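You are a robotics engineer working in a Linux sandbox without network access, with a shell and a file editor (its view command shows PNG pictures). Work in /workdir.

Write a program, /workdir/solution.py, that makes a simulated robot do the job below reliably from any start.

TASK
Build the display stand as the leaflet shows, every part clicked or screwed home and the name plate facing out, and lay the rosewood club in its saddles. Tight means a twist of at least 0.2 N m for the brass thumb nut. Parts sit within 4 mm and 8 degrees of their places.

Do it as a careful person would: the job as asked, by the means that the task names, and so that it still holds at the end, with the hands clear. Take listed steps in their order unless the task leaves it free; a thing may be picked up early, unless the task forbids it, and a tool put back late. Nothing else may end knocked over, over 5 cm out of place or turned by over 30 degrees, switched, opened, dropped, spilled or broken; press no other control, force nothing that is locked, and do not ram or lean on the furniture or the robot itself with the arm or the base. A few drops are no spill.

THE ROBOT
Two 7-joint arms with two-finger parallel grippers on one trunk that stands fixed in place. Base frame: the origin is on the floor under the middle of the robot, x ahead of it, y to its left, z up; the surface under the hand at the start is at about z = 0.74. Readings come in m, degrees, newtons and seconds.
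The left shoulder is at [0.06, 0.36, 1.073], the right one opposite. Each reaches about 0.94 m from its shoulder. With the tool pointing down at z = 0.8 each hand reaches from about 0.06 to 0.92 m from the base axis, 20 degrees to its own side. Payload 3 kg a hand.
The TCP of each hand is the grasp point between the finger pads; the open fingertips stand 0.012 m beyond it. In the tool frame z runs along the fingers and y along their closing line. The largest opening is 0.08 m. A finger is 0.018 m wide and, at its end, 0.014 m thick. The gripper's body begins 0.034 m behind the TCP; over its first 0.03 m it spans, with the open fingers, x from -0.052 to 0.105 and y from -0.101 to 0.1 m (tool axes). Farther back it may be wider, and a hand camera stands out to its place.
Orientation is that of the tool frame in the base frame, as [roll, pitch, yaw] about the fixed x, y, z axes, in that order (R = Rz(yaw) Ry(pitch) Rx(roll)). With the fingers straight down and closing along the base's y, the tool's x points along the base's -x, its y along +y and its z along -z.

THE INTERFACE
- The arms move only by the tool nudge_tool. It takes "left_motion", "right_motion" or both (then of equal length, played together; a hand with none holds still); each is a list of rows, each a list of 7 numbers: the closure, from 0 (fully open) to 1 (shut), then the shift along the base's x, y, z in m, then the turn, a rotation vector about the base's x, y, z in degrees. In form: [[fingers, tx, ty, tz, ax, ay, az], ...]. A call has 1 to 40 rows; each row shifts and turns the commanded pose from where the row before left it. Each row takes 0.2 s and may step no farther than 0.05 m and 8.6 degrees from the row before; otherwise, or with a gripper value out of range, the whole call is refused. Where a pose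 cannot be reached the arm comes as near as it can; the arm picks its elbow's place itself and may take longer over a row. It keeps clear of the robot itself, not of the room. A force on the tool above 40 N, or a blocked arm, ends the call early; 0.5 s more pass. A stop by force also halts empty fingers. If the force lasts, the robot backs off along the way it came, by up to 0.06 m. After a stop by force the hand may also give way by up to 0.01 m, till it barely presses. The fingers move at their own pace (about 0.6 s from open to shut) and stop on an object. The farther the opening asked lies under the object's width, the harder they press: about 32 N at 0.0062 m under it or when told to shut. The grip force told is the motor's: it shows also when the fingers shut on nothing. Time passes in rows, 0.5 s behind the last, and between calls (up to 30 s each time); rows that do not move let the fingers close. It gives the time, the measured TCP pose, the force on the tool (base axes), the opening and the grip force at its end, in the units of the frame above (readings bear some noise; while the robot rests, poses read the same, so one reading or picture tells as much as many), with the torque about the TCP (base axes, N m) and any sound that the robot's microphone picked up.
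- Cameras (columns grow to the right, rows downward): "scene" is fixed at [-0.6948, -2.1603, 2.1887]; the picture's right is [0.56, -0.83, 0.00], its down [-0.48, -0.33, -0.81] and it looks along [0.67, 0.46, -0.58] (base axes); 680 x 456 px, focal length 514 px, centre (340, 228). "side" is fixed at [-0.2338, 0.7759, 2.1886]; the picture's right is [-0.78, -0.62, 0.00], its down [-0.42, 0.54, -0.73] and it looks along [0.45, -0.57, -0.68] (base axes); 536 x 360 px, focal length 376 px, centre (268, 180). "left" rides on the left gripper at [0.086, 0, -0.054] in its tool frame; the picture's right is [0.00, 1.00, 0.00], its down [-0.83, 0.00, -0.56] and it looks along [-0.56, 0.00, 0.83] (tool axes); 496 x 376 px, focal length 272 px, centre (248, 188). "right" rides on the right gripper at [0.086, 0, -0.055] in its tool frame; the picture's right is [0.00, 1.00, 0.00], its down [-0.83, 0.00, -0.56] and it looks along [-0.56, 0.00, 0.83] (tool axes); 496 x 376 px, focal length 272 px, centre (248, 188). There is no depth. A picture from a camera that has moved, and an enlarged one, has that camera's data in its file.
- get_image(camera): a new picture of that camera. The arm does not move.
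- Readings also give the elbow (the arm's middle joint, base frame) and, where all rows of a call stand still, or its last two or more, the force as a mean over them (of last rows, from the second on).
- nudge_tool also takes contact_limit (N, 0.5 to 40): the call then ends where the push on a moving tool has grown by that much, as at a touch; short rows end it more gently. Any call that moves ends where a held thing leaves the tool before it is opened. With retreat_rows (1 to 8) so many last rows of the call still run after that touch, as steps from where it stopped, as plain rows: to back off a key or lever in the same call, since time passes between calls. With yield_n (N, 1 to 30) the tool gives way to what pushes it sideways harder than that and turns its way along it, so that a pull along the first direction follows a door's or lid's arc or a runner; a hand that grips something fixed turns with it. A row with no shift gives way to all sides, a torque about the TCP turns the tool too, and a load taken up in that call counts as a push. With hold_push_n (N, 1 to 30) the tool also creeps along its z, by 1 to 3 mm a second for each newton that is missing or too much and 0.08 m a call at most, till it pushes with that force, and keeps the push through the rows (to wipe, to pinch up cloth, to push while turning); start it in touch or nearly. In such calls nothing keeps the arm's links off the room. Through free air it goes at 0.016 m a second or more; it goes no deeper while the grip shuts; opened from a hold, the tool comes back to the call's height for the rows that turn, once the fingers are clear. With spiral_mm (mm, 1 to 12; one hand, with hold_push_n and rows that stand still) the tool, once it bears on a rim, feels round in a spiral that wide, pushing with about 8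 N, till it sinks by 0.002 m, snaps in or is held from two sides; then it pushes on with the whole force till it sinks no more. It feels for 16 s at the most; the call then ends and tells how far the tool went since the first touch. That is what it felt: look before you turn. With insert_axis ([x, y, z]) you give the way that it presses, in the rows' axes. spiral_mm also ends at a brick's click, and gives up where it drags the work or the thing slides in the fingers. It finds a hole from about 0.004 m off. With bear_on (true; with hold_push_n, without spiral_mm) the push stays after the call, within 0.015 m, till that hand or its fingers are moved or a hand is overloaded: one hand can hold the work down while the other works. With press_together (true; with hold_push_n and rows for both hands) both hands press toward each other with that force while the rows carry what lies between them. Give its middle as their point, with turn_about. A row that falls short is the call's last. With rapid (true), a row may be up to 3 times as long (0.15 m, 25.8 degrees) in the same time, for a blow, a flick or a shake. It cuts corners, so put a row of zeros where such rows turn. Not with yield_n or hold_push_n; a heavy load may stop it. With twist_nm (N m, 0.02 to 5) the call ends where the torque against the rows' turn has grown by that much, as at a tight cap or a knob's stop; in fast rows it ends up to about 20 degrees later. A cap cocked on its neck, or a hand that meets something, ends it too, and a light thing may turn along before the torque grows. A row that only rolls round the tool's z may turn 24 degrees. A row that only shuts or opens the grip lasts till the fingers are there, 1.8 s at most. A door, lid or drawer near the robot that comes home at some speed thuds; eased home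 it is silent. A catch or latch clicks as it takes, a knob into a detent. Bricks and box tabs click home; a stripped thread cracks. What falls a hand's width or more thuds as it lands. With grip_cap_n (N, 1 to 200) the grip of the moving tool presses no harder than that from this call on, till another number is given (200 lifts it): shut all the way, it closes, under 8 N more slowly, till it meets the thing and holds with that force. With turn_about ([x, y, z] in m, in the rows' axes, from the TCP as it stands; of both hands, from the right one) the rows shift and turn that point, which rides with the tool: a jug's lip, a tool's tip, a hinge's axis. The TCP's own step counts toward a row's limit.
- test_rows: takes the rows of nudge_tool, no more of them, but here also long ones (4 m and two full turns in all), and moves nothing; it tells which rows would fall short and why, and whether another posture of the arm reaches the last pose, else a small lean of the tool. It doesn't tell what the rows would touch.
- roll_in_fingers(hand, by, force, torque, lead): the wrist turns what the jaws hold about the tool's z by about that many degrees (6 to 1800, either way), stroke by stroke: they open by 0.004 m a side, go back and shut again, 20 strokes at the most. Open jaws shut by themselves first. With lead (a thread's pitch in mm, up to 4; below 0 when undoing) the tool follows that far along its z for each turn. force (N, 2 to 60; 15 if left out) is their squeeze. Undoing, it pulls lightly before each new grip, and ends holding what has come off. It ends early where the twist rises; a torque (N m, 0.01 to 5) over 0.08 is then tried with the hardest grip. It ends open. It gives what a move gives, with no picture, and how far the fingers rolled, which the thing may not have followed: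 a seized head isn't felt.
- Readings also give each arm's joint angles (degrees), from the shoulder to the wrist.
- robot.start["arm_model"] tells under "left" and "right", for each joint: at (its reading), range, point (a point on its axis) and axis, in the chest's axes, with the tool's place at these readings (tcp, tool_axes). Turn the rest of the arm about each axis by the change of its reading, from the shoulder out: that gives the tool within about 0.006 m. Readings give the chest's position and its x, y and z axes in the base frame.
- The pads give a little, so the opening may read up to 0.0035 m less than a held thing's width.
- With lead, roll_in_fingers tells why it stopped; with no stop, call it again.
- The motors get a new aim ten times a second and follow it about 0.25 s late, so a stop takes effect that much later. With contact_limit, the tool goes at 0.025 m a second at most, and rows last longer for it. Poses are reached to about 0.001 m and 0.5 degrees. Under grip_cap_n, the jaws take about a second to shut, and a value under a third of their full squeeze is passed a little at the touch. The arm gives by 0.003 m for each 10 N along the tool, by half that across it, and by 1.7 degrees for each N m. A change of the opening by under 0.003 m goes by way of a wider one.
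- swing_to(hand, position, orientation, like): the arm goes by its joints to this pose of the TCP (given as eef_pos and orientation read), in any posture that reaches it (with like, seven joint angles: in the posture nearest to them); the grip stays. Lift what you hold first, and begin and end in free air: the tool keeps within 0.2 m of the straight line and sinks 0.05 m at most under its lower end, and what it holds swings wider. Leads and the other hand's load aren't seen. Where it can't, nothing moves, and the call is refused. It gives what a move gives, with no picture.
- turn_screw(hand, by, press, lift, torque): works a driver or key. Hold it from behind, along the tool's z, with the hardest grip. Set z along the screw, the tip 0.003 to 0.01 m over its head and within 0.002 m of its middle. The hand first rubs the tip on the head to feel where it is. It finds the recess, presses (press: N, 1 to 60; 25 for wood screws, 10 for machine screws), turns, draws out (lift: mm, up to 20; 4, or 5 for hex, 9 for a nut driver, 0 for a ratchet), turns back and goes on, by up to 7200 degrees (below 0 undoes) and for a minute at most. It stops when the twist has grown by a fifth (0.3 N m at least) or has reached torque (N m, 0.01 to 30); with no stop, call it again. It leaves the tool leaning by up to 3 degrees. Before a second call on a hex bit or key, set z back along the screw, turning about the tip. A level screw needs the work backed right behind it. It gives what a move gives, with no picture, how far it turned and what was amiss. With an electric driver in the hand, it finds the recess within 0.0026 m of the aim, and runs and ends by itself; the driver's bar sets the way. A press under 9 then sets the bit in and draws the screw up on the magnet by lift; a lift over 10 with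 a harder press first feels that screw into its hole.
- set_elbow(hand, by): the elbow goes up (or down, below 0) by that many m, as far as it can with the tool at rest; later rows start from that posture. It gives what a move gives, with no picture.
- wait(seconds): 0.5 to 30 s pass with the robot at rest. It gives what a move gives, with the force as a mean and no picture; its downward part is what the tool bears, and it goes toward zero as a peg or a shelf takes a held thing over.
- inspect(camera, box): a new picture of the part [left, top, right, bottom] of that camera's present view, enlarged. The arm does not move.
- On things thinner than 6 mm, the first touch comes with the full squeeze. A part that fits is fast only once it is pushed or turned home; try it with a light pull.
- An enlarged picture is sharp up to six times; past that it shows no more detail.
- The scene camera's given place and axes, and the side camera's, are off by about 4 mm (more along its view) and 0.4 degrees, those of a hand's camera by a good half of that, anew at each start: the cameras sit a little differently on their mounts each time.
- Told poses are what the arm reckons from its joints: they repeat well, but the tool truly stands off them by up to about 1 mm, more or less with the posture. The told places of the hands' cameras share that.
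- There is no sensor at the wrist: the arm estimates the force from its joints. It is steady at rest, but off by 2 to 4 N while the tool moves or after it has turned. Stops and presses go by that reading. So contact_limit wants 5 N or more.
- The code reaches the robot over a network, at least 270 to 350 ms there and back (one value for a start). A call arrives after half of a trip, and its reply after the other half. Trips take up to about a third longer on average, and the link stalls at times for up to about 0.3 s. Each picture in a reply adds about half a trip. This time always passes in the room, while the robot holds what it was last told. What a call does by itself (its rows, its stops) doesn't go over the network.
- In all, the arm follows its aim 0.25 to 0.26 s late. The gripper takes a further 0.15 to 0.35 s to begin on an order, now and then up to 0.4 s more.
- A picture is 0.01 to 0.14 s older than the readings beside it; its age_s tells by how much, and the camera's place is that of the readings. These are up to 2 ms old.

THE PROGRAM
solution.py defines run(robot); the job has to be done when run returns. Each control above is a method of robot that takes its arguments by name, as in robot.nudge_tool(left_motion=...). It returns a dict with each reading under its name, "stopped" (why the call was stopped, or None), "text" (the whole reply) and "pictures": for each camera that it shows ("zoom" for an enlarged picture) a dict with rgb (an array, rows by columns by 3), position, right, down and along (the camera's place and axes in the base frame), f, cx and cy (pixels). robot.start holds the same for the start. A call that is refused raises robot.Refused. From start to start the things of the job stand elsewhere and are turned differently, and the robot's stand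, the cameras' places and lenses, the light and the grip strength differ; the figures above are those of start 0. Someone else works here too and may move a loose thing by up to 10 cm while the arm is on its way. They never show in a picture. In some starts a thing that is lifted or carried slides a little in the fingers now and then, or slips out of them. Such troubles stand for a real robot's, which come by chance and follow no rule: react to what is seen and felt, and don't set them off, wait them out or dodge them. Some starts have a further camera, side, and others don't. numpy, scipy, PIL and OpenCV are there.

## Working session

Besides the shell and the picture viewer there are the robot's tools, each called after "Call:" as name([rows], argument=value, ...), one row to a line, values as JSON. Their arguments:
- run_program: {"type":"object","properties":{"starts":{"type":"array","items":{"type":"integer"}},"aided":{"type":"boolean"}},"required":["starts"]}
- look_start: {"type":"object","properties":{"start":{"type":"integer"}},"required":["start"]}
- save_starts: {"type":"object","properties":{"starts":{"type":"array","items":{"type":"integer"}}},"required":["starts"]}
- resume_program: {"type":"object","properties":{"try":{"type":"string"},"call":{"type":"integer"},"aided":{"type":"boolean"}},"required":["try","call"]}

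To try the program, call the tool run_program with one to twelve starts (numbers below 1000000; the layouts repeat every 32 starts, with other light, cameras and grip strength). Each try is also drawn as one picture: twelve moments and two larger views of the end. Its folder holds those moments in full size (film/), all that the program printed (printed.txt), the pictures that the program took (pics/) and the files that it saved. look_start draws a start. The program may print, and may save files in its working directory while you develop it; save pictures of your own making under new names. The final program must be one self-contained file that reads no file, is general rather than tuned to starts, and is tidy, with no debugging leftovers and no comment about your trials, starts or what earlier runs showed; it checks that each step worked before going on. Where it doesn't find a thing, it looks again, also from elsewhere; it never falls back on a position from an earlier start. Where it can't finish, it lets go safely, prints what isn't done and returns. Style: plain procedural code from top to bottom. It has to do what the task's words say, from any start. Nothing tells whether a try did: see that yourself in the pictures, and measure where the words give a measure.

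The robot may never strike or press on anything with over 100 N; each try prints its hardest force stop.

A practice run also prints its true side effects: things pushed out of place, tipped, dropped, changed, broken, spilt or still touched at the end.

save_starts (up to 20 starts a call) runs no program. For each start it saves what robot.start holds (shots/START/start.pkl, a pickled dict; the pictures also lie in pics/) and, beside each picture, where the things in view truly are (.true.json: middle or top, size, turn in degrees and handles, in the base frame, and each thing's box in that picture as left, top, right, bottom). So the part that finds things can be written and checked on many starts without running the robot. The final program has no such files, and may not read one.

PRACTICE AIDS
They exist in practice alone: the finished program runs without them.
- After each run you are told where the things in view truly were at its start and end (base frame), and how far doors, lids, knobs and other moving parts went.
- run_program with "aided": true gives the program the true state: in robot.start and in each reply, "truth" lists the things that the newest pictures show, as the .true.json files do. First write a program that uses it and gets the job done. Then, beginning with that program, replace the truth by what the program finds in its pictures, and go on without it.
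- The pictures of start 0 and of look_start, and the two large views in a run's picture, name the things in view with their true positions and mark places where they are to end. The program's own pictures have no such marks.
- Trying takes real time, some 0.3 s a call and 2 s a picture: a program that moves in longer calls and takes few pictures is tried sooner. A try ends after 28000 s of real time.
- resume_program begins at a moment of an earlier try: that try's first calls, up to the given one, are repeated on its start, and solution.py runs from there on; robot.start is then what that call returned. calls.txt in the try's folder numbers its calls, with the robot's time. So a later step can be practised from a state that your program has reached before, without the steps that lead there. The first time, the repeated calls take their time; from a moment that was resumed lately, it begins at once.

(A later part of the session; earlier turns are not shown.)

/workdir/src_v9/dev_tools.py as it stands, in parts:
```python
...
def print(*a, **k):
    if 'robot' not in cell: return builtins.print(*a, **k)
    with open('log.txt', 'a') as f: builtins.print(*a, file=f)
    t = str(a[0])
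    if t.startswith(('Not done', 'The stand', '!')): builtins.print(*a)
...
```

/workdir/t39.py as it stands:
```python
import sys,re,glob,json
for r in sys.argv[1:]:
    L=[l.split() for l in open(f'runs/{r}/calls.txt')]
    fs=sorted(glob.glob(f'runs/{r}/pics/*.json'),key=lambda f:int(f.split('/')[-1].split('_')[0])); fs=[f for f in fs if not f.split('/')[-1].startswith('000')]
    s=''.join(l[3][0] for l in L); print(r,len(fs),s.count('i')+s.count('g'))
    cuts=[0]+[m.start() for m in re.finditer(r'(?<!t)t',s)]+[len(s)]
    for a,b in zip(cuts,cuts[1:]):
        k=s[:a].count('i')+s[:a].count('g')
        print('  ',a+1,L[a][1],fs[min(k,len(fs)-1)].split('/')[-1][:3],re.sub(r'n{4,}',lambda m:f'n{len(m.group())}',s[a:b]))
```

```bash
cd /workdir && cat build.py; ls dev* src; cat src/z_* 2>/dev/null | head -150; sed -n 75,175p runs/037_start177/log.txt
```

```text
import sys,glob,re
# build.py final | build.py dev [extra files...]
mode=sys.argv[1]
files=sorted(glob.glob('/workdir/src/[a-z]_*.py'))
parts=[open(f).read().rstrip('\n') for f in files]
if mode!='final': parts+= [open('/workdir/src/dev_tools.py').read()]+[open(f).read() for f in sys.argv[2:]]
text='\n\n\n'.join(parts)+'\n'
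if mode=='final': text=''.join(l for l in text.splitlines(True) if not l.rstrip().endswith('# DEV'))
open('/workdir/solution.py' if mode!='lib' else '/workdir/sol.py','w').write(text)
dev.py

src:
a_frames.py
b_shapes.py
c_arms.py
d_vision.py
dev_tools.py
e_finding.py
f_planning.py
g_looking.py
h_steps.py
    #165 431.7 19:30 nudge r  [ 492.9 -290.2  765.4] F [-0.4  2.4  0. ] gap 9.9 | stopped in row 8 (right hand): the force on the tool passed its limit at 40 N (the readings are from after the stop)
      recognise washer v67 share 0.69 rating 141.68 moved [26.   8.8  0.4] [ -0.1   0.7 -36. ]
! examine washer [ 0.5006 -0.2857] (array([ 0.4897, -0.2916,  0.752 ]), 179)
   snapshot 171 
  plan right drag 0.55 [ 0.4897 -0.2916  0.752 ] [60.  0. -0.] [ 0.5197 -0.2916  0.752 ] [60.  0. -0.] 179
    #176 485.8 20:33 nudge r contac=6 [ 489.2 -291.5  765.4] F [-0.8 -0.2  1.4] gap 9.2 | stopped in row 7 (right hand): TOUCH
    #177 487.9 20:35 nudge r  [ 494.1 -291.3  765.2] F [-0.8  1.2  1.4] gap 9.1 | stopped in row 7 (right hand): the force on the tool passed its limit at 40 N (the readings are from after the stop)
        truth silver washer [0.491, -0.291, 0.748] yaw -108.0 tilt 180
      recognise washer v70 share 0.70 rating 141.54 moved [ 2.7 28.7  0.4] [  0.6  -0.2 -96. ]
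! examine washer [ 0.5046 -0.2917] (array([ 0.4908, -0.2914,  0.752 ]), 179)
   snapshot 183 
  plan right drag 0.52 [ 0.4908 -0.2914  0.752 ] [120.  -0.  -0.] [ 0.5208 -0.2914  0.752 ] [120.  -0.  -0.] 179
    #188 541.6 21:45 nudge r contac=6 [ 490.4 -291.4  765.3] F [-1.3 -0.1  1.6] gap 9.3 | stopped in row 6 (right hand): TOUCH
    #189 543.5 21:47 nudge r  [ 494.4 -291.3  765.5] F [-0.9  0.4  0.4] gap 9.3 | stopped in row 6 (right hand): the force on the tool passed its limit at 40 N (the readings are from after the stop)
      recognise washer v73 share 0.69 rating 138.54 moved [-29.7   0.    0.2] [-0.2 -0.1  0. ]
! examine washer [ 0.5057 -0.2914] (array([ 0.491 , -0.2914,  0.7521]), 179)
   snapshot 195 
  plan right drag 0.6 [ 0.491  -0.2914  0.7521] [-30.   0.   0.] [ 0.521  -0.2914  0.7521] [-30.   0.   0.] 179
    #200 604.0 23:06 nudge r contac=6 [ 491.5 -291.7  765.4] F [ 1.4  1.2 -0.7] gap 8.5 | stopped in row 6 (right hand): TOUCH
    #201 606.1 23:09 nudge r  [ 496.8 -291.9  765.4] F [ 2.7 -0.7  0.1] gap 8.5 | stopped in row 7 (right hand): the force on the tool passed its limit at 40 N (the readings are from after the stop)
      recognise washer v76 share 0.68 rating 135.82 moved [-28.1   0.1   0.5] [-0. -0.  0.]
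! examine washer [ 0.506  -0.2914] (array([ 0.493 , -0.2915,  0.752 ]), 179)
   snapshot 207 
  plan right drag 0.66 [ 0.493  -0.2915  0.752 ] [-60.  -0.  -0.] [ 0.523  -0.2915  0.752 ] [-60.  -0.  -0.] 179
    #212 665.4 24:32 nudge r contac=6 [ 492.7 -291.   765.4] F [ 1.4 -0.6  2.5] gap 10.0 | stopped in row 7 (right hand): TOUCH
    #213 667.4 24:34 nudge r  [ 498.6 -290.3  765.3] F [0.7 0.4 0. ] gap 9.9 | stopped in row 7 (right hand): the force on the tool passed its limit at 40 N (the readings are from after the stop)
        truth silver washer [0.495, -0.292, 0.748] yaw -107.0 tilt 180
      recognise washer v79 share 0.68 rating 135.66 moved [-28.5  -0.2   0.1] [  0.3   0.  108. ]
! examine washer [ 0.5079 -0.2915] (array([ 0.4945, -0.2913,  0.7523]), 179)
   snapshot 219 
  plan right drag 0.49 [ 0.4945 -0.2913  0.7523] [90. -0.  0.] [ 0.5245 -0.2913  0.7523] [90. -0.  0.] 179
    #224 722.2 25:55 nudge r contac=6 [ 494.6 -291.1  765.5] F [-0.6  0.6 -0.5] gap 9.8 | stopped in row 8 (right hand): TOUCH
        truth silver washer [0.502, -0.291, 0.748] yaw -108.0 tilt 180
      recognise washer v82 share 0.70 rating 142.87 moved [ 7.1 21.6  0.7] [ 0.2 -0.4 -0. ]
! examine washer [ 0.5094 -0.2913] (array([ 0.5017, -0.2913,  0.7518]), 180)
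   snapshot 231 
  plan right drag 0.5 [ 0.5017 -0.2913  0.7518] [60. -0.  0.] [ 0.5277 -0.2763  0.7518] [60. -0.  0.] 180
    #236 785.8 27:42 nudge r contac=6 [ 502.9 -292.   765.4] F [ 0.3 -1.6 -0.3] gap 9.6 | stopped in row 6 (right hand): TOUCH
    #237 787.7 27:44 nudge r  [ 505.1 -289.7  765.5] F [-0.2 -2.3 -2.9] gap 9.5 | stopped in row 6 (right hand): the force on the tool passed its limit at 40 N (the readings are from after the stop)
      recognise washer v85 share 0.68 rating 138.94 moved [21.1 19.5 -0. ] [ -0.3   1.2 -12. ]
! examine washer [ 0.5147 -0.2838] (array([ 0.5027, -0.2904,  0.7518]), 179)
   snapshot 243 
  plan right drag 0.5 [ 0.5027 -0.2904  0.7518] [90.  0. -0.] [ 0.5286 -0.3054  0.7518] [90.  0. -0.] 179
    #248 845.1 29:10 nudge r contac=6 [ 503.4 -290.4  765.4] F [-0.5  0.2 -1. ] gap 9.3 | stopped in row 7 (right hand): TOUCH
    #249 847.1 29:12 nudge r  [ 506.4 -291.5  765.5] F [-0.9  0.7 -1.2] gap 9.2 | stopped in row 6 (right hand): the force on the tool passed its limit at 40 N (the readings are from after the stop)
      recognise washer v88 share 0.64 rating 123.09 moved [-12.4  26.1  -0.1] [-0.5 -0.8 59.9]
! examine washer [ 0.5156 -0.2979] (array([ 0.504 , -0.2903,  0.752 ]), 179)
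   snapshot 255 
  plan right other hand 0.93 [ 0.504  -0.2903  0.752 ] [40. 10.  1.] [ 0.4203 -0.0044  1.0398] [-43. -54.  67.] 87
      look washer v89 share 0.84 rating 0.84 moved [ 0.7 -0.5 -1.3] [ 0.  -0.3  0. ]
      look washer v90 share 0.92 rating 0.92 moved [-0.3  0.   0.1] [ 0.2 -0.1 -0. ]
      held washer v91 share 0.98 rating 0.98 moved [-0.2 -0.  -0.3] [ 0.4 -0.1  0. ]
    carry 59 heights [61, 61, 86, 76, 85, 68, 78, 79, 88, 114, 145, 170, 210, 250, 290]
      held washer v92 share 0.85 rating 0.85 moved [-0.8  0.4  0.5] [ 0.4 -0.2  0. ]
      held washer v93 share 0.87 rating 0.87 moved [-0.4 -0.4  0.2] [ 0.  -0.1 -0. ]
      held washer v94 share 0.94 rating 0.94 moved [ 0.4 -0.2 -0.2] [-0.1 -0.1  0. ]
    carry 75 heights [298, 268, 228, 188, 148, 136, 125, 136, 143, 115, 104, 106, 112, 102, 76, 76, 70, 44, 35]
        truth red dubbin tin [0.671, 0.332, 0.469] yaw -90.0 tilt 0
      held washer v95 share 0.80 rating 0.80 moved [-0.5 -0.2 -0.3] [-0.3  0.1  0. ]
    #287 962.1 31:01 nudge l contac=6 [470.7 584.8 753.1] F [-0.5  1.   1.7] gap 34.4 | stopped in row 8 (left hand): TOUCH
   snapshot 289 
  plan left seat 0.0 [0.4704 0.5849 0.74  ] [-15.  -0.   0.] [0.6715 0.1282 0.7712] [-69.   0.  -0.] 0
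        truth silver washer [0.471, 0.584, 0.744] yaw -122.0 tilt 0
      look washer v96 share 0.80 rating 0.80 moved [ 0.2 -0.   0.1] [ 0. -0.  0.]
      look washer v97 share 0.74 rating 0.74 moved [-0.3 -0.3  0. ] [ 0. -0.  0.]
    carry 61 heights [34, 34, 34, 40, 40, 40, 44, 44, 44, 44, 44, 52, 52, 52, 75, 75]
      held washer v98 share 0.81 rating 0.81 moved [ 0.3 -0.5  0.3] [ 0.  -0.3  0. ]
      stand plinth v98 share 0.76 rating 0.76 moved [0.1 0.3 0.3] [0.2 0.  0.2]
      held washer v100 share 0.93 rating 0.93 moved [-0.  0. -0.] [0. 0. 0.]
      stand plinth v100 share 0.75 rating 0.75 moved [-0.5  0.1  0. ] [ 0.1 -0.  -0. ]
    #306 1001.9 31:41 nudge l contac=6 [671.8 128.3 784.3] F [-0.2  1.8  1.1] gap 34.4 | stopped in row 12 (left hand): TOUCH
    lowered [ 0.3 -0.1  0.6]
    #307 1003.7 31:46 nudge l contac=14 [671.8 128.2 784.2] F [-1.3  0.8  0.7] gap 34.4 | stopped in row 5 (left hand): TOUCH
    pressed [ 0.3 -0.2  0.5]
        truth silver washer [0.672, 0.128, 0.776] yaw -175.0 tilt 0
      stand plinth v101 share 0.87 rating 0.87 moved [0.2 0.1 0.1] [-0.1  0.1  0.1]
      seated washer v102 share 0.86 rating 0.86 moved [0.3 0.6 0.5] [ 0.1 -0.3  0. ]
STEP nut (85, 12, 17) 1007.0 21:31:53
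   snapshot 311 
  plan right seat 0.0 [ 0.4525 -0.4744  0.74  ] [30.  0.  0.] [ 0.6898 -0.0405  0.7811] [66. -0. -0.] 0
      look nut v103 share 0.88 rating 0.88 moved [ 1.  -0.2  0.1] [ 0.  0. -0.]
      look nut v104 share 0.84 rating 0.84 moved [0.4 0.3 0.2] [ 0. -0.  0.]
    carry 53 heights [41, 41, 47, 53, 53, 53, 39, 39, 47, 59, 59, 59, 83, 83]
      held nut v105 share 0.85 rating 0.85 moved [-0.5  0.4  0.6] [-0.  -0.6 -0. ]
      stand plinth v105 share 0.61 rating 0.61 moved [ 0.2 -0.3 -0.1] [-0.3  0.1 -0.1]
      held nut v107 share 0.82 rating 0.82 moved [-0.4 -0.   0.4] [ 0.  -0.1  0. ]
      stand plinth v107 share 0.65 rating 0.65 moved [ 0.2 -0.1 -0.1] [-0.1 -0.1  0.1]
    #330 1050.8 32:32 nudge r contac=6 [690.4 -39.8 801.4] F [-0.1  0.1  0.4] gap 26.6 | stopped in row 4 (right hand): TOUCH
    strokes -100 100 8.2
      stroke 200 sum 200 0 -0.32
      stroke 200 sum 400 0 -0.25
      stroke 200 sum 600 0 -0.17
      stroke 200 sum 800 0 -0.31
      stroke 200 sum 1000 0 -0.15
      stroke 200 sum 1200 0 -0.26
      stroke 200 sum 1400 0 -0.19
      stroke 78 sum 1478 0 0.1
      stroke 45 sum 1523 0 -0.04
      stroke 45 sum 1568 0 0.05
      stroke 45 sum 1613 0 0.0
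      stroke 45 sum 1658 0 0.05
```

```bash
cd /workdir && wc -l src/dev_tools.py && grep -n "truth\|^def \|^class " src/dev_tools.py | head -50; grep -n "STEP nut" -A4 runs/043_start183/log.txt | cut -c1-200; grep -n "truth brass" runs/043_start183/log.txt | cut -c1-150 | head; sed -n 284,293p runs/043_start183/calls.txt
```

```text
126 src/dev_tools.py
6:def print(*a, **k):
11:def watch(T):
12:    seen = cell.setdefault('truth', [])
16:            if cell['reading']['time_s'] > 100 and not held: print('        truth', t['name'], t['centre'], 'yaw', t['yaw'], 'tilt', t['tilt'])
18:class Spy:
24:            if r.get('truth') and r.get('pictures'): cell['last truth'] = r['truth']; watch(r['truth'])
28:def trace(name, arguments, reply):
32:    known = ('eef_pos', 'orientation', 'ft_force', 'mean force', 'wrist_torque', 'finger_gap', 'grasp_force', 'joint angles', 'elbow', 'chest position', 'chest axes', 'time_s', 'truth', 'stops so far', 'head pan, tilt')
37:def truth_things(T):
47:def shot(h, name, box=None):
50:    pic['tool'] = tool(h); pic['gap'] = float(reading(h, 'finger_gap')); pic['truth'] = r.get('truth'); pic['hand'] = h
54:def keep(view, picture, hand):
57:    pickle.dump(dict(rgb=picture['rgb'], f=picture['f'], cx=picture['cx'], cy=picture['cy'], tool=view['tool'], gap=float(reading(hand, 'finger_gap')), hand=hand, mount=cell['mount'][hand], truth=cell.get('last truth')), open(f'v{n:03d}.pkl', 'wb'))
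58:def load_view(f):
62:    v = make_view(p['hand'], p, p['tool'], p['gap']); v['rgb'] = p['rgb']; v['gap'] = p['gap']; v['hand'] = p['hand']; v['truth'] = p.get('truth')
64:def draw(view, items, sc=1.0, others=()):
73:def montage(ims, cols, name='m.png'):
76:def report():
79:def note(what, thing, pose, share, rating, views):
84:def snapshot(tag=''):
91:def restore(robot, folder, n):
104:def add_lamp():
106:def judge(robot):
111:        for t in r.get('truth') or []:
125:def run(robot):
69:STEP nut (85, 12, 17) 258.6 00:54:47
70-   snapshot 118 
71-  plan left seat 0.0 [ 0.4259 -0.1527  0.7401] [-90.  -0.  -0.] [ 0.6809 -0.0944  0.7814] [-75.  -0.  -0.] 0
72-      look nut v46 share 0.88 rating 0.88 moved [-1.9 -0.9  0. ] [-0. -0. -0.]
73-      look nut v47 share 0.87 rating 0.87 moved [0.2 0.4 0.1] [-0.  0.  0.]
--
118:STEP nut (-85, 12, 17) 726.0 01:04:40
119-   snapshot 291 
120-  plan right drag 0.0 [ 0.4758 -0.3049  0.7441] [60.  0.  0.] [ 0.5158 -0.3742  0.7441] [60.  0.  0.] 0
121-    #298 750.6 05:03 nudge r contac=6 [ 475.5 -305.3  773.8] F [ 0.5 -1.3  1.3] gap 8.6 | stopped in row 6 (right hand): TOUCH
122-        truth brass thumb nut [0.493, -0.338, 0.758] yaw -150.0 tilt 90
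122:        truth brass thumb nut [0.493, -0.338, 0.758] yaw -150.0 tilt 90
188:        truth brass thumb nut [0.469, -0.565, 0.748] yaw 133.0 tilt 0
284 716.6 s nudge_tool
285 719.0 s nudge_tool
286 720.5 s nudge_tool
287 721.9 s nudge_tool
288 722.3 s inspect
289 724.2 s nudge_tool
290 726.0 s nudge_tool
291 726.3 s get_image
292 736.7 s nudge_tool
293 739.7 s swing_to
```

```bash
cd /workdir && cat > solution.py <<'E'
import numpy as np
HAND = 'left'
def state(robot, tag):
    r = robot.get_image(camera=HAND)
    p = np.array(r[HAND + '_eef_pos'])
    nuts = [t for t in r['truth'] if 'nut' in t['name'] and np.linalg.norm(np.array(t['centre']) - p) < 0.04]
    pl = [t for t in r['truth'] if 'plinth' in t['name']]
    print(tag, '| nut', [(t['centre'], t['yaw']) for t in nuts], 'plinth', [(t['centre'], t['yaw']) for t in pl])
def roll(robot, by, torque):
    r = robot.roll_in_fingers(hand=HAND, by=by, force=32, torque=torque, lead=1.5 if by > 0 else -1.5)
    skip = ('left_', 'right_', 'chest', 'time_s', 'truth')
    print('   ', [l[:260] for l in r['text'].splitlines() if not l.startswith(skip)])
    state(robot, f'by {by} torque {torque}')
def run(robot):
    state(robot, 'as left by the program')
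    for t in (0.2, 0.25, 0.3):
        roll(robot, 40, t)
    for t in (0.12, 0.2, 0.3, 0.5):
        roll(robot, -25, t)
    roll(robot, -60, 1.0)
    for t in (0.1, 0.2, 0.25, 0.3, 0.4, 0.6):
        roll(robot, 200, t)
E
```

```text
(no output)
```

Call:
resume_program(try="043_start183", call=288, aided=true)

```text
start 183: the program crashed; ended at 723 s after 1 calls; force stops 0; side effects: none; picture: runs/044_start183/film.png
truly, at the start (base frame, m): walnut plinth middle [0.668, -0.01, 0.764], turned -90.0 degrees; red leather panel middle [0.633, -0.33, 0.755], turned 0.0 degrees; wooden token middle [0.422, 0.197, 0.751], turned -43.0 degrees; silver washer middle [0.511, -0.524, 0.744], turned 53.0 degrees; name plate middle [0.493, 0.352, 0.764], turned -90.0 degrees; silver washer middle [0.785, -0.258, 0.744], turned -12.0 degrees; rosewood club middle [0.508, -0.01, 0.774], turned -90.0 degrees; slim pillar middle [0.533, 0.369, 0.781], turned 125.0 degrees; brass thumb nut middle [0.425, -0.153, 0.748], turned 127.0 degrees; brass thumb nut middle [0.475, -0.305, 0.752], turned 156.0 degrees; silver concho middle [0.426, -0.244, 0.753], turned -52.0 degrees; stout pillar middle [0.786, 0.184, 0.777], turned -13.0 degrees; small saddle middle [0.774, 0.47, 0.752], turned 91.0 degrees; silver concho middle [0.726, -0.489, 0.753], turned -166.0 degrees; large saddle middle [0.623, 0.32, 0.756], turned -90.0 degrees; pillar tray middle [0.608, 0.352, 0.748], turned -90.0 degrees
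truly, at the end (base frame, m): walnut plinth middle [0.667, -0.01, 0.764], turned -90.0 degrees; red leather panel middle [0.679, -0.011, 0.768], turned 90.0 degrees; wooden token middle [0.422, 0.197, 0.751], turned -43.0 degrees; silver washer middle [0.679, -0.096, 0.776], turned 32.0 degrees; name plate middle [0.493, 0.352, 0.764], turned -90.0 degrees; silver washer middle [0.679, 0.075, 0.776], turned 0.0 degrees; rosewood club middle [0.508, -0.01, 0.774], turned -90.0 degrees; slim pillar middle [0.533, 0.369, 0.781], turned 125.0 degrees; brass thumb nut middle [0.678, -0.095, 0.789], turned -28.0 degrees; brass thumb nut middle [0.475, -0.305, 0.752], turned 156.0 degrees; stout pillar middle [0.786, 0.184, 0.777], turned -13.0 degrees; small saddle middle [0.774, 0.47, 0.752], turned 91.0 degrees; silver concho middle [0.726, -0.489, 0.753], turned -166.0 degrees; large saddle middle [0.623, 0.32, 0.756], turned -90.0 degrees; leaflet middle [0.923, -0.001, 0.873], turned -92.0 degrees; brass tray middle [0.608, -0.372, 0.747], turned -90.0 degrees
Traceback (most recent call last):
  File "solution.py", line 15, in run
    state(robot, 'as left by the program')
    ~~~~~^^^^^^^^^^^^^^^^^^^^^^^^^^^^^^^^^
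  File "solution.py", line 5, in state
    p = np.array(r[HAND + '_eef_pos'])
                 ~^^^^^^^^^^^^^^^^^^^
KeyError: 'left_eef_pos'
```

```bash
cd /workdir && sed -i "s/p = np.array(r\[HAND + '_eef_pos'\])/p = np.array([0.678, -0.095, 0.789])/" solution.py
```

```text
(no output)
```

Call:
resume_program(try="043_start183", call=288, aided=true)

```text
start 183: the program ran to its end; ended at 898 s after 29 calls; force stops 0; side effects: none; picture: runs/045_start183/film.png
truly, at the start (base frame, m): walnut plinth middle [0.668, -0.01, 0.764], turned -90.0 degrees; red leather panel middle [0.633, -0.33, 0.755], turned 0.0 degrees; wooden token middle [0.422, 0.197, 0.751], turned -43.0 degrees; silver washer middle [0.511, -0.524, 0.744], turned 53.0 degrees; name plate middle [0.493, 0.352, 0.764], turned -90.0 degrees; silver washer middle [0.785, -0.258, 0.744], turned -12.0 degrees; rosewood club middle [0.508, -0.01, 0.774], turned -90.0 degrees; slim pillar middle [0.533, 0.369, 0.781], turned 125.0 degrees; brass thumb nut middle [0.425, -0.153, 0.748], turned 127.0 degrees; brass thumb nut middle [0.475, -0.305, 0.752], turned 156.0 degrees; silver concho middle [0.426, -0.244, 0.753], turned -52.0 degrees; stout pillar middle [0.786, 0.184, 0.777], turned -13.0 degrees; small saddle middle [0.774, 0.47, 0.752], turned 91.0 degrees; silver concho middle [0.726, -0.489, 0.753], turned -166.0 degrees; large saddle middle [0.623, 0.32, 0.756], turned -90.0 degrees; pillar tray middle [0.608, 0.352, 0.748], turned -90.0 degrees
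truly, at the end (base frame, m): walnut plinth middle [0.667, -0.01, 0.764], turned -91.0 degrees; red leather panel middle [0.679, -0.011, 0.768], turned 89.0 degrees; silver washer middle [0.678, -0.096, 0.776], turned 31.0 degrees; name plate middle [0.493, 0.352, 0.764], turned -90.0 degrees; silver washer middle [0.679, 0.075, 0.776], turned 0.0 degrees; rosewood club middle [0.508, -0.01, 0.774], turned -90.0 degrees; slim pillar middle [0.533, 0.369, 0.781], turned 125.0 degrees; brass thumb nut middle [0.677, -0.096, 0.789], turned -29.0 degrees; brass thumb nut middle [0.475, -0.305, 0.752], turned 156.0 degrees; stout pillar middle [0.786, 0.184, 0.777], turned -13.0 degrees; small saddle middle [0.774, 0.47, 0.752], turned 91.0 degrees; silver concho middle [0.726, -0.489, 0.753], turned -166.0 degrees; large saddle middle [0.623, 0.32, 0.756], turned -90.0 degrees; leaflet middle [0.923, -0.001, 0.873], turned -92.0 degrees; brass tray middle [0.608, -0.372, 0.747], turned -90.0 degrees
[0.678, -0.095, 0.789], -28.0)] plinth [([0.667, -0.01, 0.764], -90.0)]
    ['fingers rolled: 1.0', 'strokes: 2', 'stopped: the twist at the wrist rose to the torque asked for']
by 40 torque 0.2 | nut [([0.678, -0.095, 0.789], -28.0)] plinth [([0.667, -0.01, 0.764], -90.0)]
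    ['fingers rolled: 0.0', 'strokes: 2', 'stopped: the twist at the wrist rose to the torque asked for']
by 40 torque 0.25 | nut [([0.678, -0.095, 0.789], -28.0)] plinth [([0.667, -0.01, 0.764], -90.0)]
    ['fingers rolled: 40.0', 'strokes: 1']
by 40 torque 0.3 | nut [([0.678, -0.095, 0.789], -28.0)] plinth [([0.667, -0.01, 0.764], -90.0)]
    ['fingers rolled: -2.0', 'strokes: 2', 'stopped: the twist at the wrist rose to the torque asked for']
by -25 torque 0.12 | nut [([0.678, -0.095, 0.789], -28.0)] plinth [([0.667, -0.01, 0.764], -90.0)]
    ['fingers rolled: -7.0', 'strokes: 2', 'stopped: the twist at the wrist rose to the torque asked for']
by -25 torque 0.2 | nut [([0.678, -0.095, 0.789], -28.0)] plinth [([0.667, -0.01, 0.764], -90.0)]
    ['fingers rolled: -25.0', 'strokes: 1']
by -25 torque 0.3 | nut [([0.678, -0.095, 0.789], -28.0)] plinth [([0.667, -0.01, 0.764], -90.0)]
    ['fingers rolled: -25.0', 'strokes: 1']
by -25 torque 0.5 | nut [([0.678, -0.095, 0.789], -28.0)] plinth [([0.667, -0.01, 0.764], -90.0)]
    ['fingers rolled: -60.0', 'strokes: 2']
by -60 torque 1.0 | nut [([0.678, -0.095, 0.789], -28.0)] plinth [([0.667, -0.01, 0.764], -90.0)]
    ['fingers rolled: 0.0', 'strokes: 2', 'stopped: the twist at the wrist rose to the torque asked for']
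by 200 torque 0.1 | nut [([0.679, -0.096, 0.789], -28.0)] plinth [([0.667, -0.011, 0.764], -90.0)]
    ['fingers rolled: 21.0', 'strokes: 2', 'stopped: the twist at the wrist rose to the torque asked for']
by 200 torque 0.2 | nut [([0.679, -0.096, 0.789], -28.0)] plinth [([0.667, -0.011, 0.764], -90.0)]
    ['fingers rolled: 200.0', 'strokes: 2']
by 200 torque 0.25 | nut [([0.679, -0.095, 0.789], -28.0)] plinth [([0.667, -0.01, 0.764], -90.0)]
    ['fingers rolled: 11.0', 'strokes: 2', 'stopped: the twist at the wrist rose to the torque asked for']
by 200 torque 0.3 | nut [([0.678, -0.096, 0.789], -28.0)] plinth [([0.667, -0.011, 0.764], -90.0)]
    ['fingers rolled: 200.0', 'strokes: 2']
by 200 torque 0.4 | nut [([0.678, -0.095, 0.789], -28.0)] plinth [([0.667, -0.01, 0.764], -91.0)]
    ['fingers rolled: 200.0', 'strokes: 2']
by 200 torque 0.6 | nut [([0.677, -0.096, 0.789], -29.0)] plinth [([0.667, -0.01, 0.764], -91.0)]
```

```bash
cd /workdir && cp final_v1.py solution.py && cmp solution.py final_v1.py
```

```text
(no output)
```

Call:
run_program(starts=[199,200,201,202,203,204,205,206,207,208])

```text
start 199: the program ran to its end; ended at 1716 s after 713 calls; force stops 0; side effects: none; picture: runs/046_start199/film.png
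truly, at the start (base frame, m): walnut plinth middle [0.784, -0.02, 0.764], turned -84.0 degrees; red leather panel middle [0.733, -0.33, 0.755], turned 0.0 degrees; wooden token middle [0.517, 0.207, 0.751], turned 163.0 degrees; silver washer middle [0.912, -0.316, 0.744], turned 112.0 degrees; name plate middle [0.593, 0.352, 0.764], turned -90.0 degrees; silver washer middle [0.668, -0.401, 0.748], turned -154.0 degrees; rosewood club middle [0.608, -0.01, 0.774], turned -90.0 degrees; slim pillar middle [0.626, 0.333, 0.781], turned -85.0 degrees; brass thumb nut middle [0.64, -0.533, 0.748], turned -123.0 degrees; brass thumb nut middle [0.766, -0.532, 0.748], turned 45.0 degrees; silver concho middle [0.573, -0.319, 0.757], turned 150.0 degrees; stout pillar middle [0.729, 0.515, 0.777], turned -82.0 degrees; small saddle middle [0.733, 0.402, 0.756], turned -90.0 degrees; silver concho middle [0.575, -0.498, 0.753], turned -86.0 degrees; large saddle middle [0.723, 0.32, 0.756], turned -90.0 degrees; pillar tray middle [0.708, 0.352, 0.748], turned -90.0 degrees
truly, at the end (base frame, m): walnut plinth middle [0.784, -0.019, 0.764], turned -84.0 degrees; red leather panel middle [0.795, -0.017, 0.768], turned 96.0 degrees; wooden token middle [0.795, -0.018, 0.775], turned -85.0 degrees; silver washer middle [0.785, 0.067, 0.776], turned 87.0 degrees; name plate middle [0.74, -0.024, 0.772], turned -84.0 degrees; silver washer middle [0.804, -0.102, 0.776], turned -147.0 degrees; rosewood club middle [0.792, 0.004, 0.866], turned -84.0 degrees; slim pillar middle [0.776, 0.156, 0.79], turned -84.0 degrees; brass thumb nut middle [0.786, 0.066, 0.789], turned 134.0 degrees; brass thumb nut middle [0.805, -0.103, 0.789], turned 146.0 degrees; silver concho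 middle [0.73, 0.085, 0.768], turned 126.0 degrees; stout pillar middle [0.815, -0.192, 0.79], turned 96.0 degrees; small saddle middle [0.776, 0.156, 0.832], turned -84.0 degrees; silver concho middle [0.754, -0.133, 0.768], turned -65.0 degrees; large saddle middle [0.815, -0.192, 0.832], turned -83.0 degrees
truly, parts that move: brown carton back bottom flap turns from 90 (shut) to 0 (open) degrees: 0 at the start, 0 to 0 on the way, 0 at the end; brown carton front bottom flap turns from 90 (shut) to 0 (open) degrees: 0 at the start, 0 to 0 on the way, 0 at the end; brown carton left bottom flap turns from 90 (shut) to 0 (open) degrees: 0 at the start, 0 to 0 on the way, 0 at the end
The stand is built and the club is on it.

start 200: the program ran to its end; ended at 1686 s after 680 calls; force stops 0; side effects: none; picture: runs/046_start200/film.png
truly, at the start (base frame, m): walnut plinth middle [0.614, 0.048, 0.764], turned -92.0 degrees; red leather panel middle [0.583, -0.28, 0.755], turned 0.0 degrees; wooden token middle [0.474, 0.546, 0.751], turned 82.0 degrees; silver washer middle [0.74, -0.116, 0.744], turned -27.0 degrees; name plate middle [0.443, 0.402, 0.764], turned -90.0 degrees; silver washer middle [0.764, -0.403, 0.744], turned -31.0 degrees; rosewood club middle [0.452, 0.044, 0.774], turned -91.0 degrees; slim pillar middle [0.502, 0.465, 0.781], turned -173.0 degrees; brass thumb nut middle [0.636, -0.341, 0.752], turned -137.0 degrees; brass thumb nut middle [0.644, -0.477, 0.748], turned 179.0 degrees; silver concho middle [0.39, -0.448, 0.753], turned -50.0 degrees; stout pillar middle [0.375, 0.444, 0.778], turned -134.0 degrees; small saddle middle [0.769, 0.555, 0.752], turned -79.0 degrees; silver concho middle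 [0.562, -0.479, 0.753], turned 159.0 degrees; large saddle middle [0.573, 0.37, 0.756], turned -90.0 degrees; brass tray middle [0.558, -0.322, 0.747], turned -90.0 degrees
truly, at the end (base frame, m): walnut plinth middle [0.613, 0.048, 0.764], turned -92.0 degrees; red leather panel middle [0.626, 0.048, 0.768], turned 88.0 degrees; wooden token middle [0.627, 0.048, 0.775], turned -93.0 degrees; name plate middle [0.57, 0.049, 0.772], turned -92.0 degrees; silver washer middle [0.623, -0.037, 0.776], turned -1.0 degrees; rosewood club middle [0.624, 0.07, 0.866], turned -92.0 degrees; brass thumb nut middle [0.623, -0.038, 0.789], turned 101.0 degrees; silver concho middle [0.568, -0.061, 0.768], turned -37.0 degrees; stout pillar middle [0.62, -0.128, 0.79], turned -92.0 degrees; large saddle middle [0.62, -0.128, 0.832], turned 88.0 degrees; pillar tray middle [0.558, 0.402, 0.748], turned -90.0 degrees; brass tray middle [0.558, -0.322, 0.747], turned -90.0 degrees
truly, parts that move: brown carton back bottom flap turns from 90 (shut) to 0 (open) degrees: 0 at the start, 0 to 0 on the way, 0 at the end; brown carton left bottom flap turns from 90 (shut) to 0 (open) degrees: 0 at the start, 0 to 0 on the way, 0 at the end
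The stand is built and the club is on it.

start 201: the program ran to its end; ended at 1753 s after 710 calls; force stops 0; side effects: none; picture: runs/046_start201/film.png
truly, at the start (base frame, m): walnut plinth middle [0.659, 0.01, 0.764], turned -95.0 degrees; red leather panel middle [0.633, -0.33, 0.755], turned 0.0 degrees; wooden token middle [0.583, 0.508, 0.751], turned -150.0 degrees; silver washer middle [0.821, -0.338, 0.744], turned 13.0 degrees; name plate middle [0.493, 0.352, 0.764], turned -90.0 degrees; silver washer middle [0.626, -0.41, 0.748], turned -18.0 degrees; rosewood club middle [0.5, -0.017, 0.774], turned -90.0 degrees; slim pillar middle [0.794, 0.233, 0.777], turned -98.0 degrees; brass thumb nut middle [0.506, -0.5, 0.748], turned -93.0 degrees; brass thumb nut middle [0.484, -0.326, 0.752], turned 57.0 degrees; silver concho middle [0.626, -0.506, 0.753], turned -105.0 degrees; stout pillar middle [0.429, 0.334, 0.778], turned 68.0 degrees; small saddle middle [0.829, 0.389, 0.752], turned 55.0 degrees; silver concho middle [0.777, -0.496, 0.753], turned 31.0 degrees; large saddle middle [0.701, 0.523, 0.752], turned -100.0 degrees; brass tray middle [0.608, -0.372, 0.747], turned -90.0 degrees
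truly, at the end (base frame, m): walnut plinth middle [0.66, 0.009, 0.764], turned -95.0 degrees; red leather panel middle [0.673, 0.009, 0.768], turned 85.0 degrees; wooden token middle [0.673, 0.008, 0.775], turned -95.0 degrees; silver washer middle [0.666, -0.076, 0.776], turned 36.0 degrees; name plate middle [0.616, 0.013, 0.772], turned -95.0 degrees; rosewood club middle [0.671, 0.033, 0.866], turned -94.0 degrees; slim pillar middle [0.686, 0.183, 0.79], turned -94.0 degrees; brass thumb nut middle [0.665, -0.077, 0.789], turned -64.0 degrees; silver concho middle [0.609, -0.097, 0.768], turned -94.0 degrees; stout pillar middle [0.658, -0.166, 0.79], turned 85.0 degrees; large saddle middle [0.658, -0.166, 0.832], turned -95.0 degrees; brass tray middle [0.608, -0.372, 0.747], turned -90.0 degrees; pillar tray middle [0.61, 0.352, 0.748], turned -90.0 degrees
The stand is built and the club is on it.

start 202: the program ran to its end; ended at 1851 s after 766 calls; force stops 1, the hardest at 40 N; side effects: none; picture: runs/046_start202/film.png
truly, at the start (base frame, m): walnut plinth middle [0.719, 0.043, 0.764], turned -95.0 degrees; red leather panel middle [0.683, -0.28, 0.755], turned 0.0 degrees; wooden token middle [0.587, 0.342, 0.755], turned -13.0 degrees; silver washer middle [0.757, -0.469, 0.744], turned 157.0 degrees; name plate middle [0.542, 0.39, 0.764], turned -90.0 degrees; silver washer middle [0.851, -0.457, 0.744], turned -140.0 degrees; rosewood club middle [0.54, 0.037, 0.774], turned -89.0 degrees; slim pillar middle [0.752, 0.569, 0.777], turned 25.0 degrees; brass thumb nut middle [0.694, -0.391, 0.752], turned -57.0 degrees; brass thumb nut middle [0.65, -0.443, 0.748], turned -167.0 degrees; silver concho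 middle [0.512, -0.454, 0.753], turned 116.0 degrees; stout pillar middle [0.811, 0.538, 0.777], turned -106.0 degrees; silver concho middle [0.602, -0.342, 0.757], turned -35.0 degrees; large saddle middle [0.673, 0.358, 0.756], turned -90.0 degrees; brass tray middle [0.658, -0.322, 0.747], turned -90.0 degrees; pillar tray middle [0.657, 0.39, 0.748], turned -90.0 degrees
truly, at the end (base frame, m): walnut plinth middle [0.736, 0.053, 0.764], turned -98.0 degrees; red leather panel middle [0.748, 0.052, 0.768], turned 82.0 degrees; wooden token middle [0.748, 0.051, 0.775], turned -99.0 degrees; silver washer middle [0.736, -0.032, 0.776], turned -168.0 degrees; name plate middle [0.692, 0.059, 0.772], turned -98.0 degrees; rosewood club middle [0.75, 0.074, 0.866], turned -98.0 degrees; brass thumb nut middle [0.736, -0.033, 0.789], turned 51.0 degrees; silver concho middle [0.679, -0.05, 0.768], turned 122.0 degrees; stout pillar middle [0.723, -0.122, 0.79], turned -98.0 degrees; small saddle middle [0.772, 0.225, 0.832], turned -98.0 degrees; large saddle middle [0.723, -0.122, 0.832], turned -98.0 degrees
The stand is built and the club is on it.

start 203: the program ran to its end; ended at 1783 s after 731 calls; force stops 0; side effects: none; picture: runs/046_start203/film.png
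truly, at the start (base frame, m): walnut plinth middle [0.683, 0.132, 0.764], turned -95.0 degrees; red leather panel middle [0.636, -0.175, 0.755], turned -1.0 degrees; wooden token middle [0.422, 0.525, 0.751], turned -162.0 degrees; silver washer middle [0.839, -0.195, 0.744], turned -29.0 degrees; name plate middle [0.493, 0.502, 0.764], turned -90.0 degrees; silver washer middle [0.655, -0.282, 0.748], turned -157.0 degrees; rosewood club middle [0.482, 0.151, 0.774], turned -89.0 degrees; slim pillar middle [0.532, 0.518, 0.781], turned -5.0 degrees; brass thumb nut middle [0.716, -0.378, 0.748], turned 142.0 degrees; stout pillar middle [0.723, 0.467, 0.782], turned -90.0 degrees; small saddle middle [0.643, 0.621, 0.752], turned -106.0 degrees; silver concho middle [0.584, -0.235, 0.757], turned -104.0 degrees; large saddle middle [0.623, 0.47, 0.756], turned -90.0 degrees; brass tray middle [0.611, -0.217, 0.747], turned -91.0 degrees; pillar tray middle [0.608, 0.502, 0.748], turned -90.0 degrees; leaflet middle [0.916, 0.129, 0.873], turned -84.0 degrees
truly, at the end (base frame, m): walnut plinth middle [0.682, 0.132, 0.764], turned -95.0 degrees; red leather panel middle [0.694, 0.13, 0.768], turned -95.0 degrees; wooden token middle [0.694, 0.131, 0.775], turned -96.0 degrees; silver washer middle [0.687, 0.046, 0.776], turned 105.0 degrees; name plate middle [0.638, 0.135, 0.772], turned -95.0 degrees; rosewood club middle [0.692, 0.153, 0.866], turned -95.0 degrees; slim pillar middle [0.709, 0.305, 0.79], turned -95.0 degrees; brass thumb nut middle [0.686, 0.046, 0.789], turned 6.0 degrees; stout pillar middle [0.678, -0.044, 0.79], turned -95.0 degrees; small saddle middle [0.709, 0.305, 0.832], turned -95.0 degrees; silver concho middle [0.63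, 0.026, 0.768], turned -124.0 degrees; large saddle middle [0.678, -0.044, 0.832], turned -95.0 degrees; pillar tray middle [0.608, 0.502, 0.748], turned -90.0 degrees
The stand is built and the club is on it.

start 204: the program ran to its end; ended at 1823 s after 763 calls; force stops 0; side effects: none; picture: runs/046_start204/film.png
truly, at the start (base frame, m): walnut plinth middle [0.71, -0.005, 0.764], turned -89.0 degrees; red leather panel middle [0.683, -0.33, 0.755], turned 0.0 degrees; wooden token middle [0.671, 0.506, 0.751], turned -35.0 degrees; silver washer middle [0.645, -0.512, 0.744], turned -71.0 degrees; name plate middle [0.543, 0.352, 0.764], turned -90.0 degrees; silver washer middle [0.797, -0.506, 0.744], turned -65.0 degrees; rosewood club middle [0.543, -0.014, 0.774], turned -88.0 degrees; slim pillar middle [0.844, 0.501, 0.777], turned 55.0 degrees; brass thumb nut middle [0.548, -0.506, 0.748], turned 129.0 degrees; brass thumb nut middle [0.857, -0.301, 0.748], turned -153.0 degrees; silver concho middle [0.487, -0.504, 0.753], turned -169.0 degrees; stout pillar middle [0.773, 0.317, 0.782], turned -90.0 degrees; small saddle middle [0.683, 0.402, 0.756], turned -90.0 degrees; silver concho middle [0.731, -0.423, 0.757], turned -4.0 degrees; large saddle middle [0.673, 0.32, 0.756], turned -90.0 degrees; brass tray middle [0.658, -0.372, 0.747], turned -90.0 degrees
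truly, at the end (base frame, m): walnut plinth middle [0.692, -0.006, 0.764], turned -86.0 degrees; red leather panel middle [0.705, -0.004, 0.768], turned 94.0 degrees; wooden token middle [0.705, -0.005, 0.775], turned -87.0 degrees; silver washer middle [0.711, -0.089, 0.776], turned -39.0 degrees; name plate middle [0.648, -0.009, 0.772], turned -86.0 degrees; silver washer middle [0.698, 0.079, 0.776], turned -19.0 degrees; rosewood club middle [0.7, 0.018, 0.866], turned -86.0 degrees; slim pillar middle [0.691, 0.17, 0.79], turned 94.0 degrees; brass thumb nut middle [0.71, -0.09, 0.789], turned 14.0 degrees; silver concho middle [0.658, -0.119, 0.768], turned -150.0 degrees; stout pillar middle [0.717, -0.18, 0.79], turned 95.0 degrees; silver concho middle [0.642, 0.101, 0.768], turned 90.0 degrees; large saddle middle [0.717, -0.18, 0.832], turned 94.0 degrees
truly, parts that move: brown carton back bottom flap turns from 90 (shut) to 0 (open) degrees: 0 at the start, 0 to 0 on the way, 0 at the end; brown carton front bottom flap turns from 90 (shut) to 0 (open) degrees: 0 at the start, 0 to 0 on the way, 0 at the end; brown carton left bottom flap turns from 90 (shut) to 0 (open) degrees: 0 at the start, 0 to 0 on the way, 0 at the end
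The stand is built and the club is on it.

start 205: the program ran to its end; ended at 2267 s after 919 calls; force stops 0; side effects: none; picture: runs/046_start205/film.png
truly, at the start (base frame, m): walnut plinth middle [0.813, 0.146, 0.764], turned -91.0 degrees; red leather panel middle [0.786, -0.178, 0.755], turned 0.0 degrees; wooden token middle [0.875, 0.637, 0.751], turned -156.0 degrees; silver washer middle [0.687, -0.384, 0.744], turned -53.0 degrees; name plate middle [0.643, 0.502, 0.764], turned -90.0 degrees; silver washer middle [0.763, -0.342, 0.744], turned 70.0 degrees; rosewood club middle [0.658, 0.14, 0.774], turned -90.0 degrees; slim pillar middle [0.694, 0.479, 0.781], turned 95.0 degrees; brass thumb nut middle [0.579, -0.127, 0.748], turned 69.0 degrees; brass thumb nut middle [0.618, -0.191, 0.752], turned -48.0 degrees; silver concho middle [0.571, 0.003, 0.753], turned 33.0 degrees; stout pillar middle [0.934, 0.218, 0.777], turned -16.0 degrees; small saddle middle [0.639, 0.629, 0.752], turned -87.0 degrees; silver concho middle [0.562, -0.241, 0.753], turned -176.0 degrees; large saddle middle [0.773, 0.47, 0.756], turned -90.0 degrees; brass tray middle [0.761, -0.22, 0.747], turned -90.0 degrees
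truly, at the end (base frame, m): walnut plinth middle [0.801, 0.147, 0.764], turned -93.0 degrees; red leather panel middle [0.813, 0.147, 0.768], turned -93.0 degrees; wooden token middle [0.813, 0.148, 0.775], turned -89.0 degrees; silver washer middle [0.817, 0.231, 0.776], turned -16.0 degrees; name plate middle [0.757, 0.149, 0.772], turned -93.0 degrees; silver washer middle [0.809, 0.062, 0.776], turned -46.0 degrees; rosewood club middle [0.812, 0.169, 0.866], turned -93.0 degrees; brass thumb nut middle [0.808, 0.061, 0.789], turned -61.0 degrees; silver concho middle [0.753, 0.039, 0.768], turned 87.0 degrees; stout pillar middle [0.803, -0.028, 0.79], turned 87.0 degrees; small saddle middle [0.823, 0.321, 0.832], turned -93.0 degrees; large saddle middle [0.803, -0.028, 0.832], turned -93.0 degrees
The stand is built and the club is on it.

start 206: the program ran to its end; ended at 1676 s after 664 calls; force stops 0; side effects: none; picture: runs/046_start206/film.png
truly, at the start (base frame, m): walnut plinth middle [0.604, 0.031, 0.764], turned -91.0 degrees; red leather panel middle [0.583, -0.28, 0.755], turned 0.0 degrees; wooden token middle [0.375, 0.439, 0.751], turned 134.0 degrees; silver washer middle [0.371, -0.279, 0.744], turned -80.0 degrees; name plate middle [0.443, 0.402, 0.764], turned -90.0 degrees; silver washer middle [0.714, -0.451, 0.744], turned 14.0 degrees; rosewood club middle [0.438, 0.038, 0.774], turned -90.0 degrees; slim pillar middle [0.499, 0.523, 0.777], turned -66.0 degrees; brass thumb nut middle [0.53, -0.483, 0.748], turned 169.0 degrees; brass thumb nut middle [0.757, -0.236, 0.748], turned 173.0 degrees; silver concho middle [0.451, -0.344, 0.757], turned 1.0 degrees; stout pillar middle [0.621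, 0.575, 0.777], turned -134.0 degrees; small saddle middle [0.728, 0.208, 0.752], turned 107.0 degrees; silver concho middle [0.622, -0.39, 0.757], turned 158.0 degrees; large saddle middle [0.573, 0.37, 0.756], turned -90.0 degrees; brass tray middle [0.558, -0.322, 0.747], turned -90.0 degrees
truly, at the end (base frame, m): walnut plinth middle [0.602, 0.031, 0.764], turned -92.0 degrees; red leather panel middle [0.615, 0.03, 0.768], turned 88.0 degrees; wooden token middle [0.615, 0.029, 0.775], turned -92.0 degrees; name plate middle [0.559, 0.032, 0.772], turned -92.0 degrees; silver washer middle [0.611, -0.055, 0.776], turned 51.0 degrees; rosewood club middle [0.612, 0.053, 0.866], turned -92.0 degrees; slim pillar middle [0.62, 0.205, 0.79], turned -91.0 degrees; brass thumb nut middle [0.611, -0.055, 0.789], turned -7.0 degrees; silver concho middle [0.556, -0.078, 0.768], turned -1.0 degrees; stout pillar middle [0.608, -0.145, 0.79], turned 88.0 degrees; small saddle middle [0.62, 0.205, 0.832], turned -92.0 degrees; large saddle middle [0.608, -0.145, 0.832], turned -92.0 degrees; pillar tray middle [0.558, 0.402, 0.748], turned -90.0 degrees; brass tray middle [0.558, -0.322, 0.747], turned -90.0 degrees
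truly, parts that move: brown carton back bottom flap turns from 90 (shut) to 0 (open) degrees: 0 at the start, 0 to 0 on the way, 0 at the end; brown carton left bottom flap turns from 90 (shut) to 0 (open) degrees: 0 at the start, 0 to 0 on the way, 0 at the end
The stand is built and the club is on it.

start 207: the program ran to its end; ended at 1769 s after 744 calls; force stops 0; side effects: none; picture: runs/046_start207/film.png
truly, at the start (base frame, m): walnut plinth middle [0.601, 0.133, 0.764], turned -87.0 degrees; red leather panel middle [0.583, -0.18, 0.755], turned 0.0 degrees; wooden token middle [0.612, 0.677, 0.751], turned -27.0 degrees; silver washer middle [0.813, -0.144, 0.744], turned 71.0 degrees; name plate middle [0.443, 0.502, 0.764], turned -90.0 degrees; silver washer middle [0.751, -0.284, 0.744], turned 138.0 degrees; rosewood club middle [0.458, 0.14, 0.774], turned -90.0 degrees; slim pillar middle [0.478, 0.575, 0.781], turned -88.0 degrees; brass thumb nut middle [0.715, -0.056, 0.748], turned 33.0 degrees; brass thumb nut middle [0.372, -0.246, 0.748], turned 137.0 degrees; silver concho middle [0.352, -0.147, 0.753], turned 45.0 degrees; stout pillar middle [0.673, 0.467, 0.782], turned -90.0 degrees; small saddle middle [0.718, 0.649, 0.752], turned -127.0 degrees; silver concho middle [0.368, -0.049, 0.753], turned 129.0 degrees; large saddle middle [0.573, 0.47, 0.756], turned -90.0 degrees; brass tray middle [0.558, -0.222, 0.747], turned -90.0 degrees
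truly, at the end (base frame, m): walnut plinth middle [0.582, 0.128, 0.764], turned -84.0 degrees; red leather panel middle [0.595, 0.129, 0.768], turned 96.0 degrees; wooden token middle [0.595, 0.129, 0.775], turned -84.0 degrees; name plate middle [0.538, 0.124, 0.772], turned -85.0 degrees; silver washer middle [0.602, 0.044, 0.776], turned -160.0 degrees; rosewood club middle [0.589, 0.152, 0.866], turned -84.0 degrees; slim pillar middle [0.577, 0.304, 0.79], turned -84.0 degrees; brass thumb nut middle [0.603, 0.045, 0.789], turned -130.0 degrees; brass thumb nut middle [0.586, 0.214, 0.789], turned 110.0 degrees; silver concho middle [0.551, 0.015, 0.768], turned 20.0 degrees; stout pillar middle [0.612, -0.045, 0.79], turned -84.0 degrees; small saddle middle [0.577, 0.304, 0.832], turned -84.0 degrees; silver concho middle [0.529, 0.233, 0.768], turned 150.0 degrees; large saddle middle [0.612, -0.045, 0.832], turned -84.0 degrees; pillar tray middle [0.558, 0.502, 0.748], turned -90.0 degrees
The stand is built and the club is on it.

start 208: the program ran to its end; ended at 1579 s after 660 calls; force stops 0; side effects: none; picture: runs/046_start208/film.png
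truly, at the start (base frame, m): walnut plinth middle [0.662, 0.154, 0.764], turned -85.0 degrees; red leather panel middle [0.633, -0.18, 0.755], turned 0.0 degrees; wooden token middle [0.422, 0.516, 0.751], turned 21.0 degrees; silver washer middle [0.708, -0.248, 0.748], turned -46.0 degrees; name plate middle [0.493, 0.502, 0.764], turned -90.0 degrees; silver washer middle [0.839, -0.158, 0.744], turned -150.0 degrees; rosewood club middle [0.487, 0.144, 0.774], turned -87.0 degrees; slim pillar middle [0.546, 0.453, 0.781], turned -170.0 degrees; brass thumb nut middle [0.415, -0.191, 0.748], turned -151.0 degrees; brass thumb nut middle [0.602, -0.355, 0.748], turned -142.0 degrees; silver concho middle [0.536, -0.269, 0.757], turned -117.0 degrees; stout pillar middle [0.907, 0.541, 0.777], turned 131.0 degrees; small saddle middle [0.6, 0.678, 0.752], turned -115.0 degrees; large saddle middle [0.623, 0.47, 0.756], turned -90.0 degrees; brass tray middle [0.608, -0.222, 0.747], turned -90.0 degrees; pillar tray middle [0.608, 0.502, 0.748], turned -90.0 degrees
truly, at the end (base frame, m): walnut plinth middle [0.661, 0.154, 0.764], turned -85.0 degrees; red leather panel middle [0.673, 0.156, 0.768], turned -85.0 degrees; wooden token middle [0.674, 0.156, 0.775], turned -87.0 degrees; silver washer middle [0.68, 0.071, 0.776], turned -43.0 degrees; name plate middle [0.617, 0.151, 0.772], turned -85.0 degrees; rosewood club middle [0.667, 0.178, 0.866], turned -85.0 degrees; slim pillar middle [0.657, 0.33, 0.79], turned 95.0 degrees; brass thumb nut middle [0.68, 0.071, 0.789], turned 104.0 degrees; silver concho middle [0.628, 0.041, 0.768], turned -97.0 degrees; stout pillar middle [0.688, -0.019, 0.79], turned -86.0 degrees; small saddle middle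 [0.658, 0.33, 0.832], turned -85.0 degrees; silver concho middle [0.609, 0.26, 0.768], turned -138.0 degrees; large saddle middle [0.688, -0.019, 0.832], turned -85.0 degrees; pillar tray middle [0.608, 0.502, 0.748], turned -90.0 degrees
The stand is built and the club is on it.
```

```bash
cd /workdir && cat t38.py | head -30 && python t38.py 046 && python t39.py runs/046_start202 runs/046_start205 2>&1 | cut -c1-1500 | head -20
```

```text
import cv2,numpy as np,glob,json,sys
runs=sorted(glob.glob(f'runs/{sys.argv[1]}_*')); t=[]
for r in runs:
    fs=sorted(glob.glob(r+'/pics/*_zoom.png'),key=lambda f:int(f.split('/')[-1].split('_')[0]))[-12:]
    js=[json.load(open(f[:-3]+'json')) for f in fs]
    i=max((0,3,6),key=lambda i:js[i]['along'][0])
    im=cv2.imread(fs[i])
    if js[i]['down'][2]>0 or js[i]['along'][2]<0 and js[i]['down'][0]>0: im=im[::-1,::-1].copy()
    im=cv2.resize(im,(560,424),interpolation=cv2.INTER_AREA)
    cv2.putText(im,r[-3:],(5,25),0,0.9,(0,255,0),2); t.append(im)
t+=[t[0]*0]*2
for k,name in enumerate(('m.png','m2.png')):
    cv2.imwrite(name,np.vstack([np.hstack(t[6*k:6*k+3]),np.hstack(t[6*k+3:6*k+6])]))
Traceback (most recent call last):
  File "/workdir/t39.py", line 3, in <module>
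    L=[l.split() for l in open(f'runs/{r}/calls.txt')]
                          ~~~~^^^^^^^^^^^^^^^^^^^^^^^
FileNotFoundError: [Errno 2] No such file or directory: 'runs/runs/046_start202/calls.txt'
```

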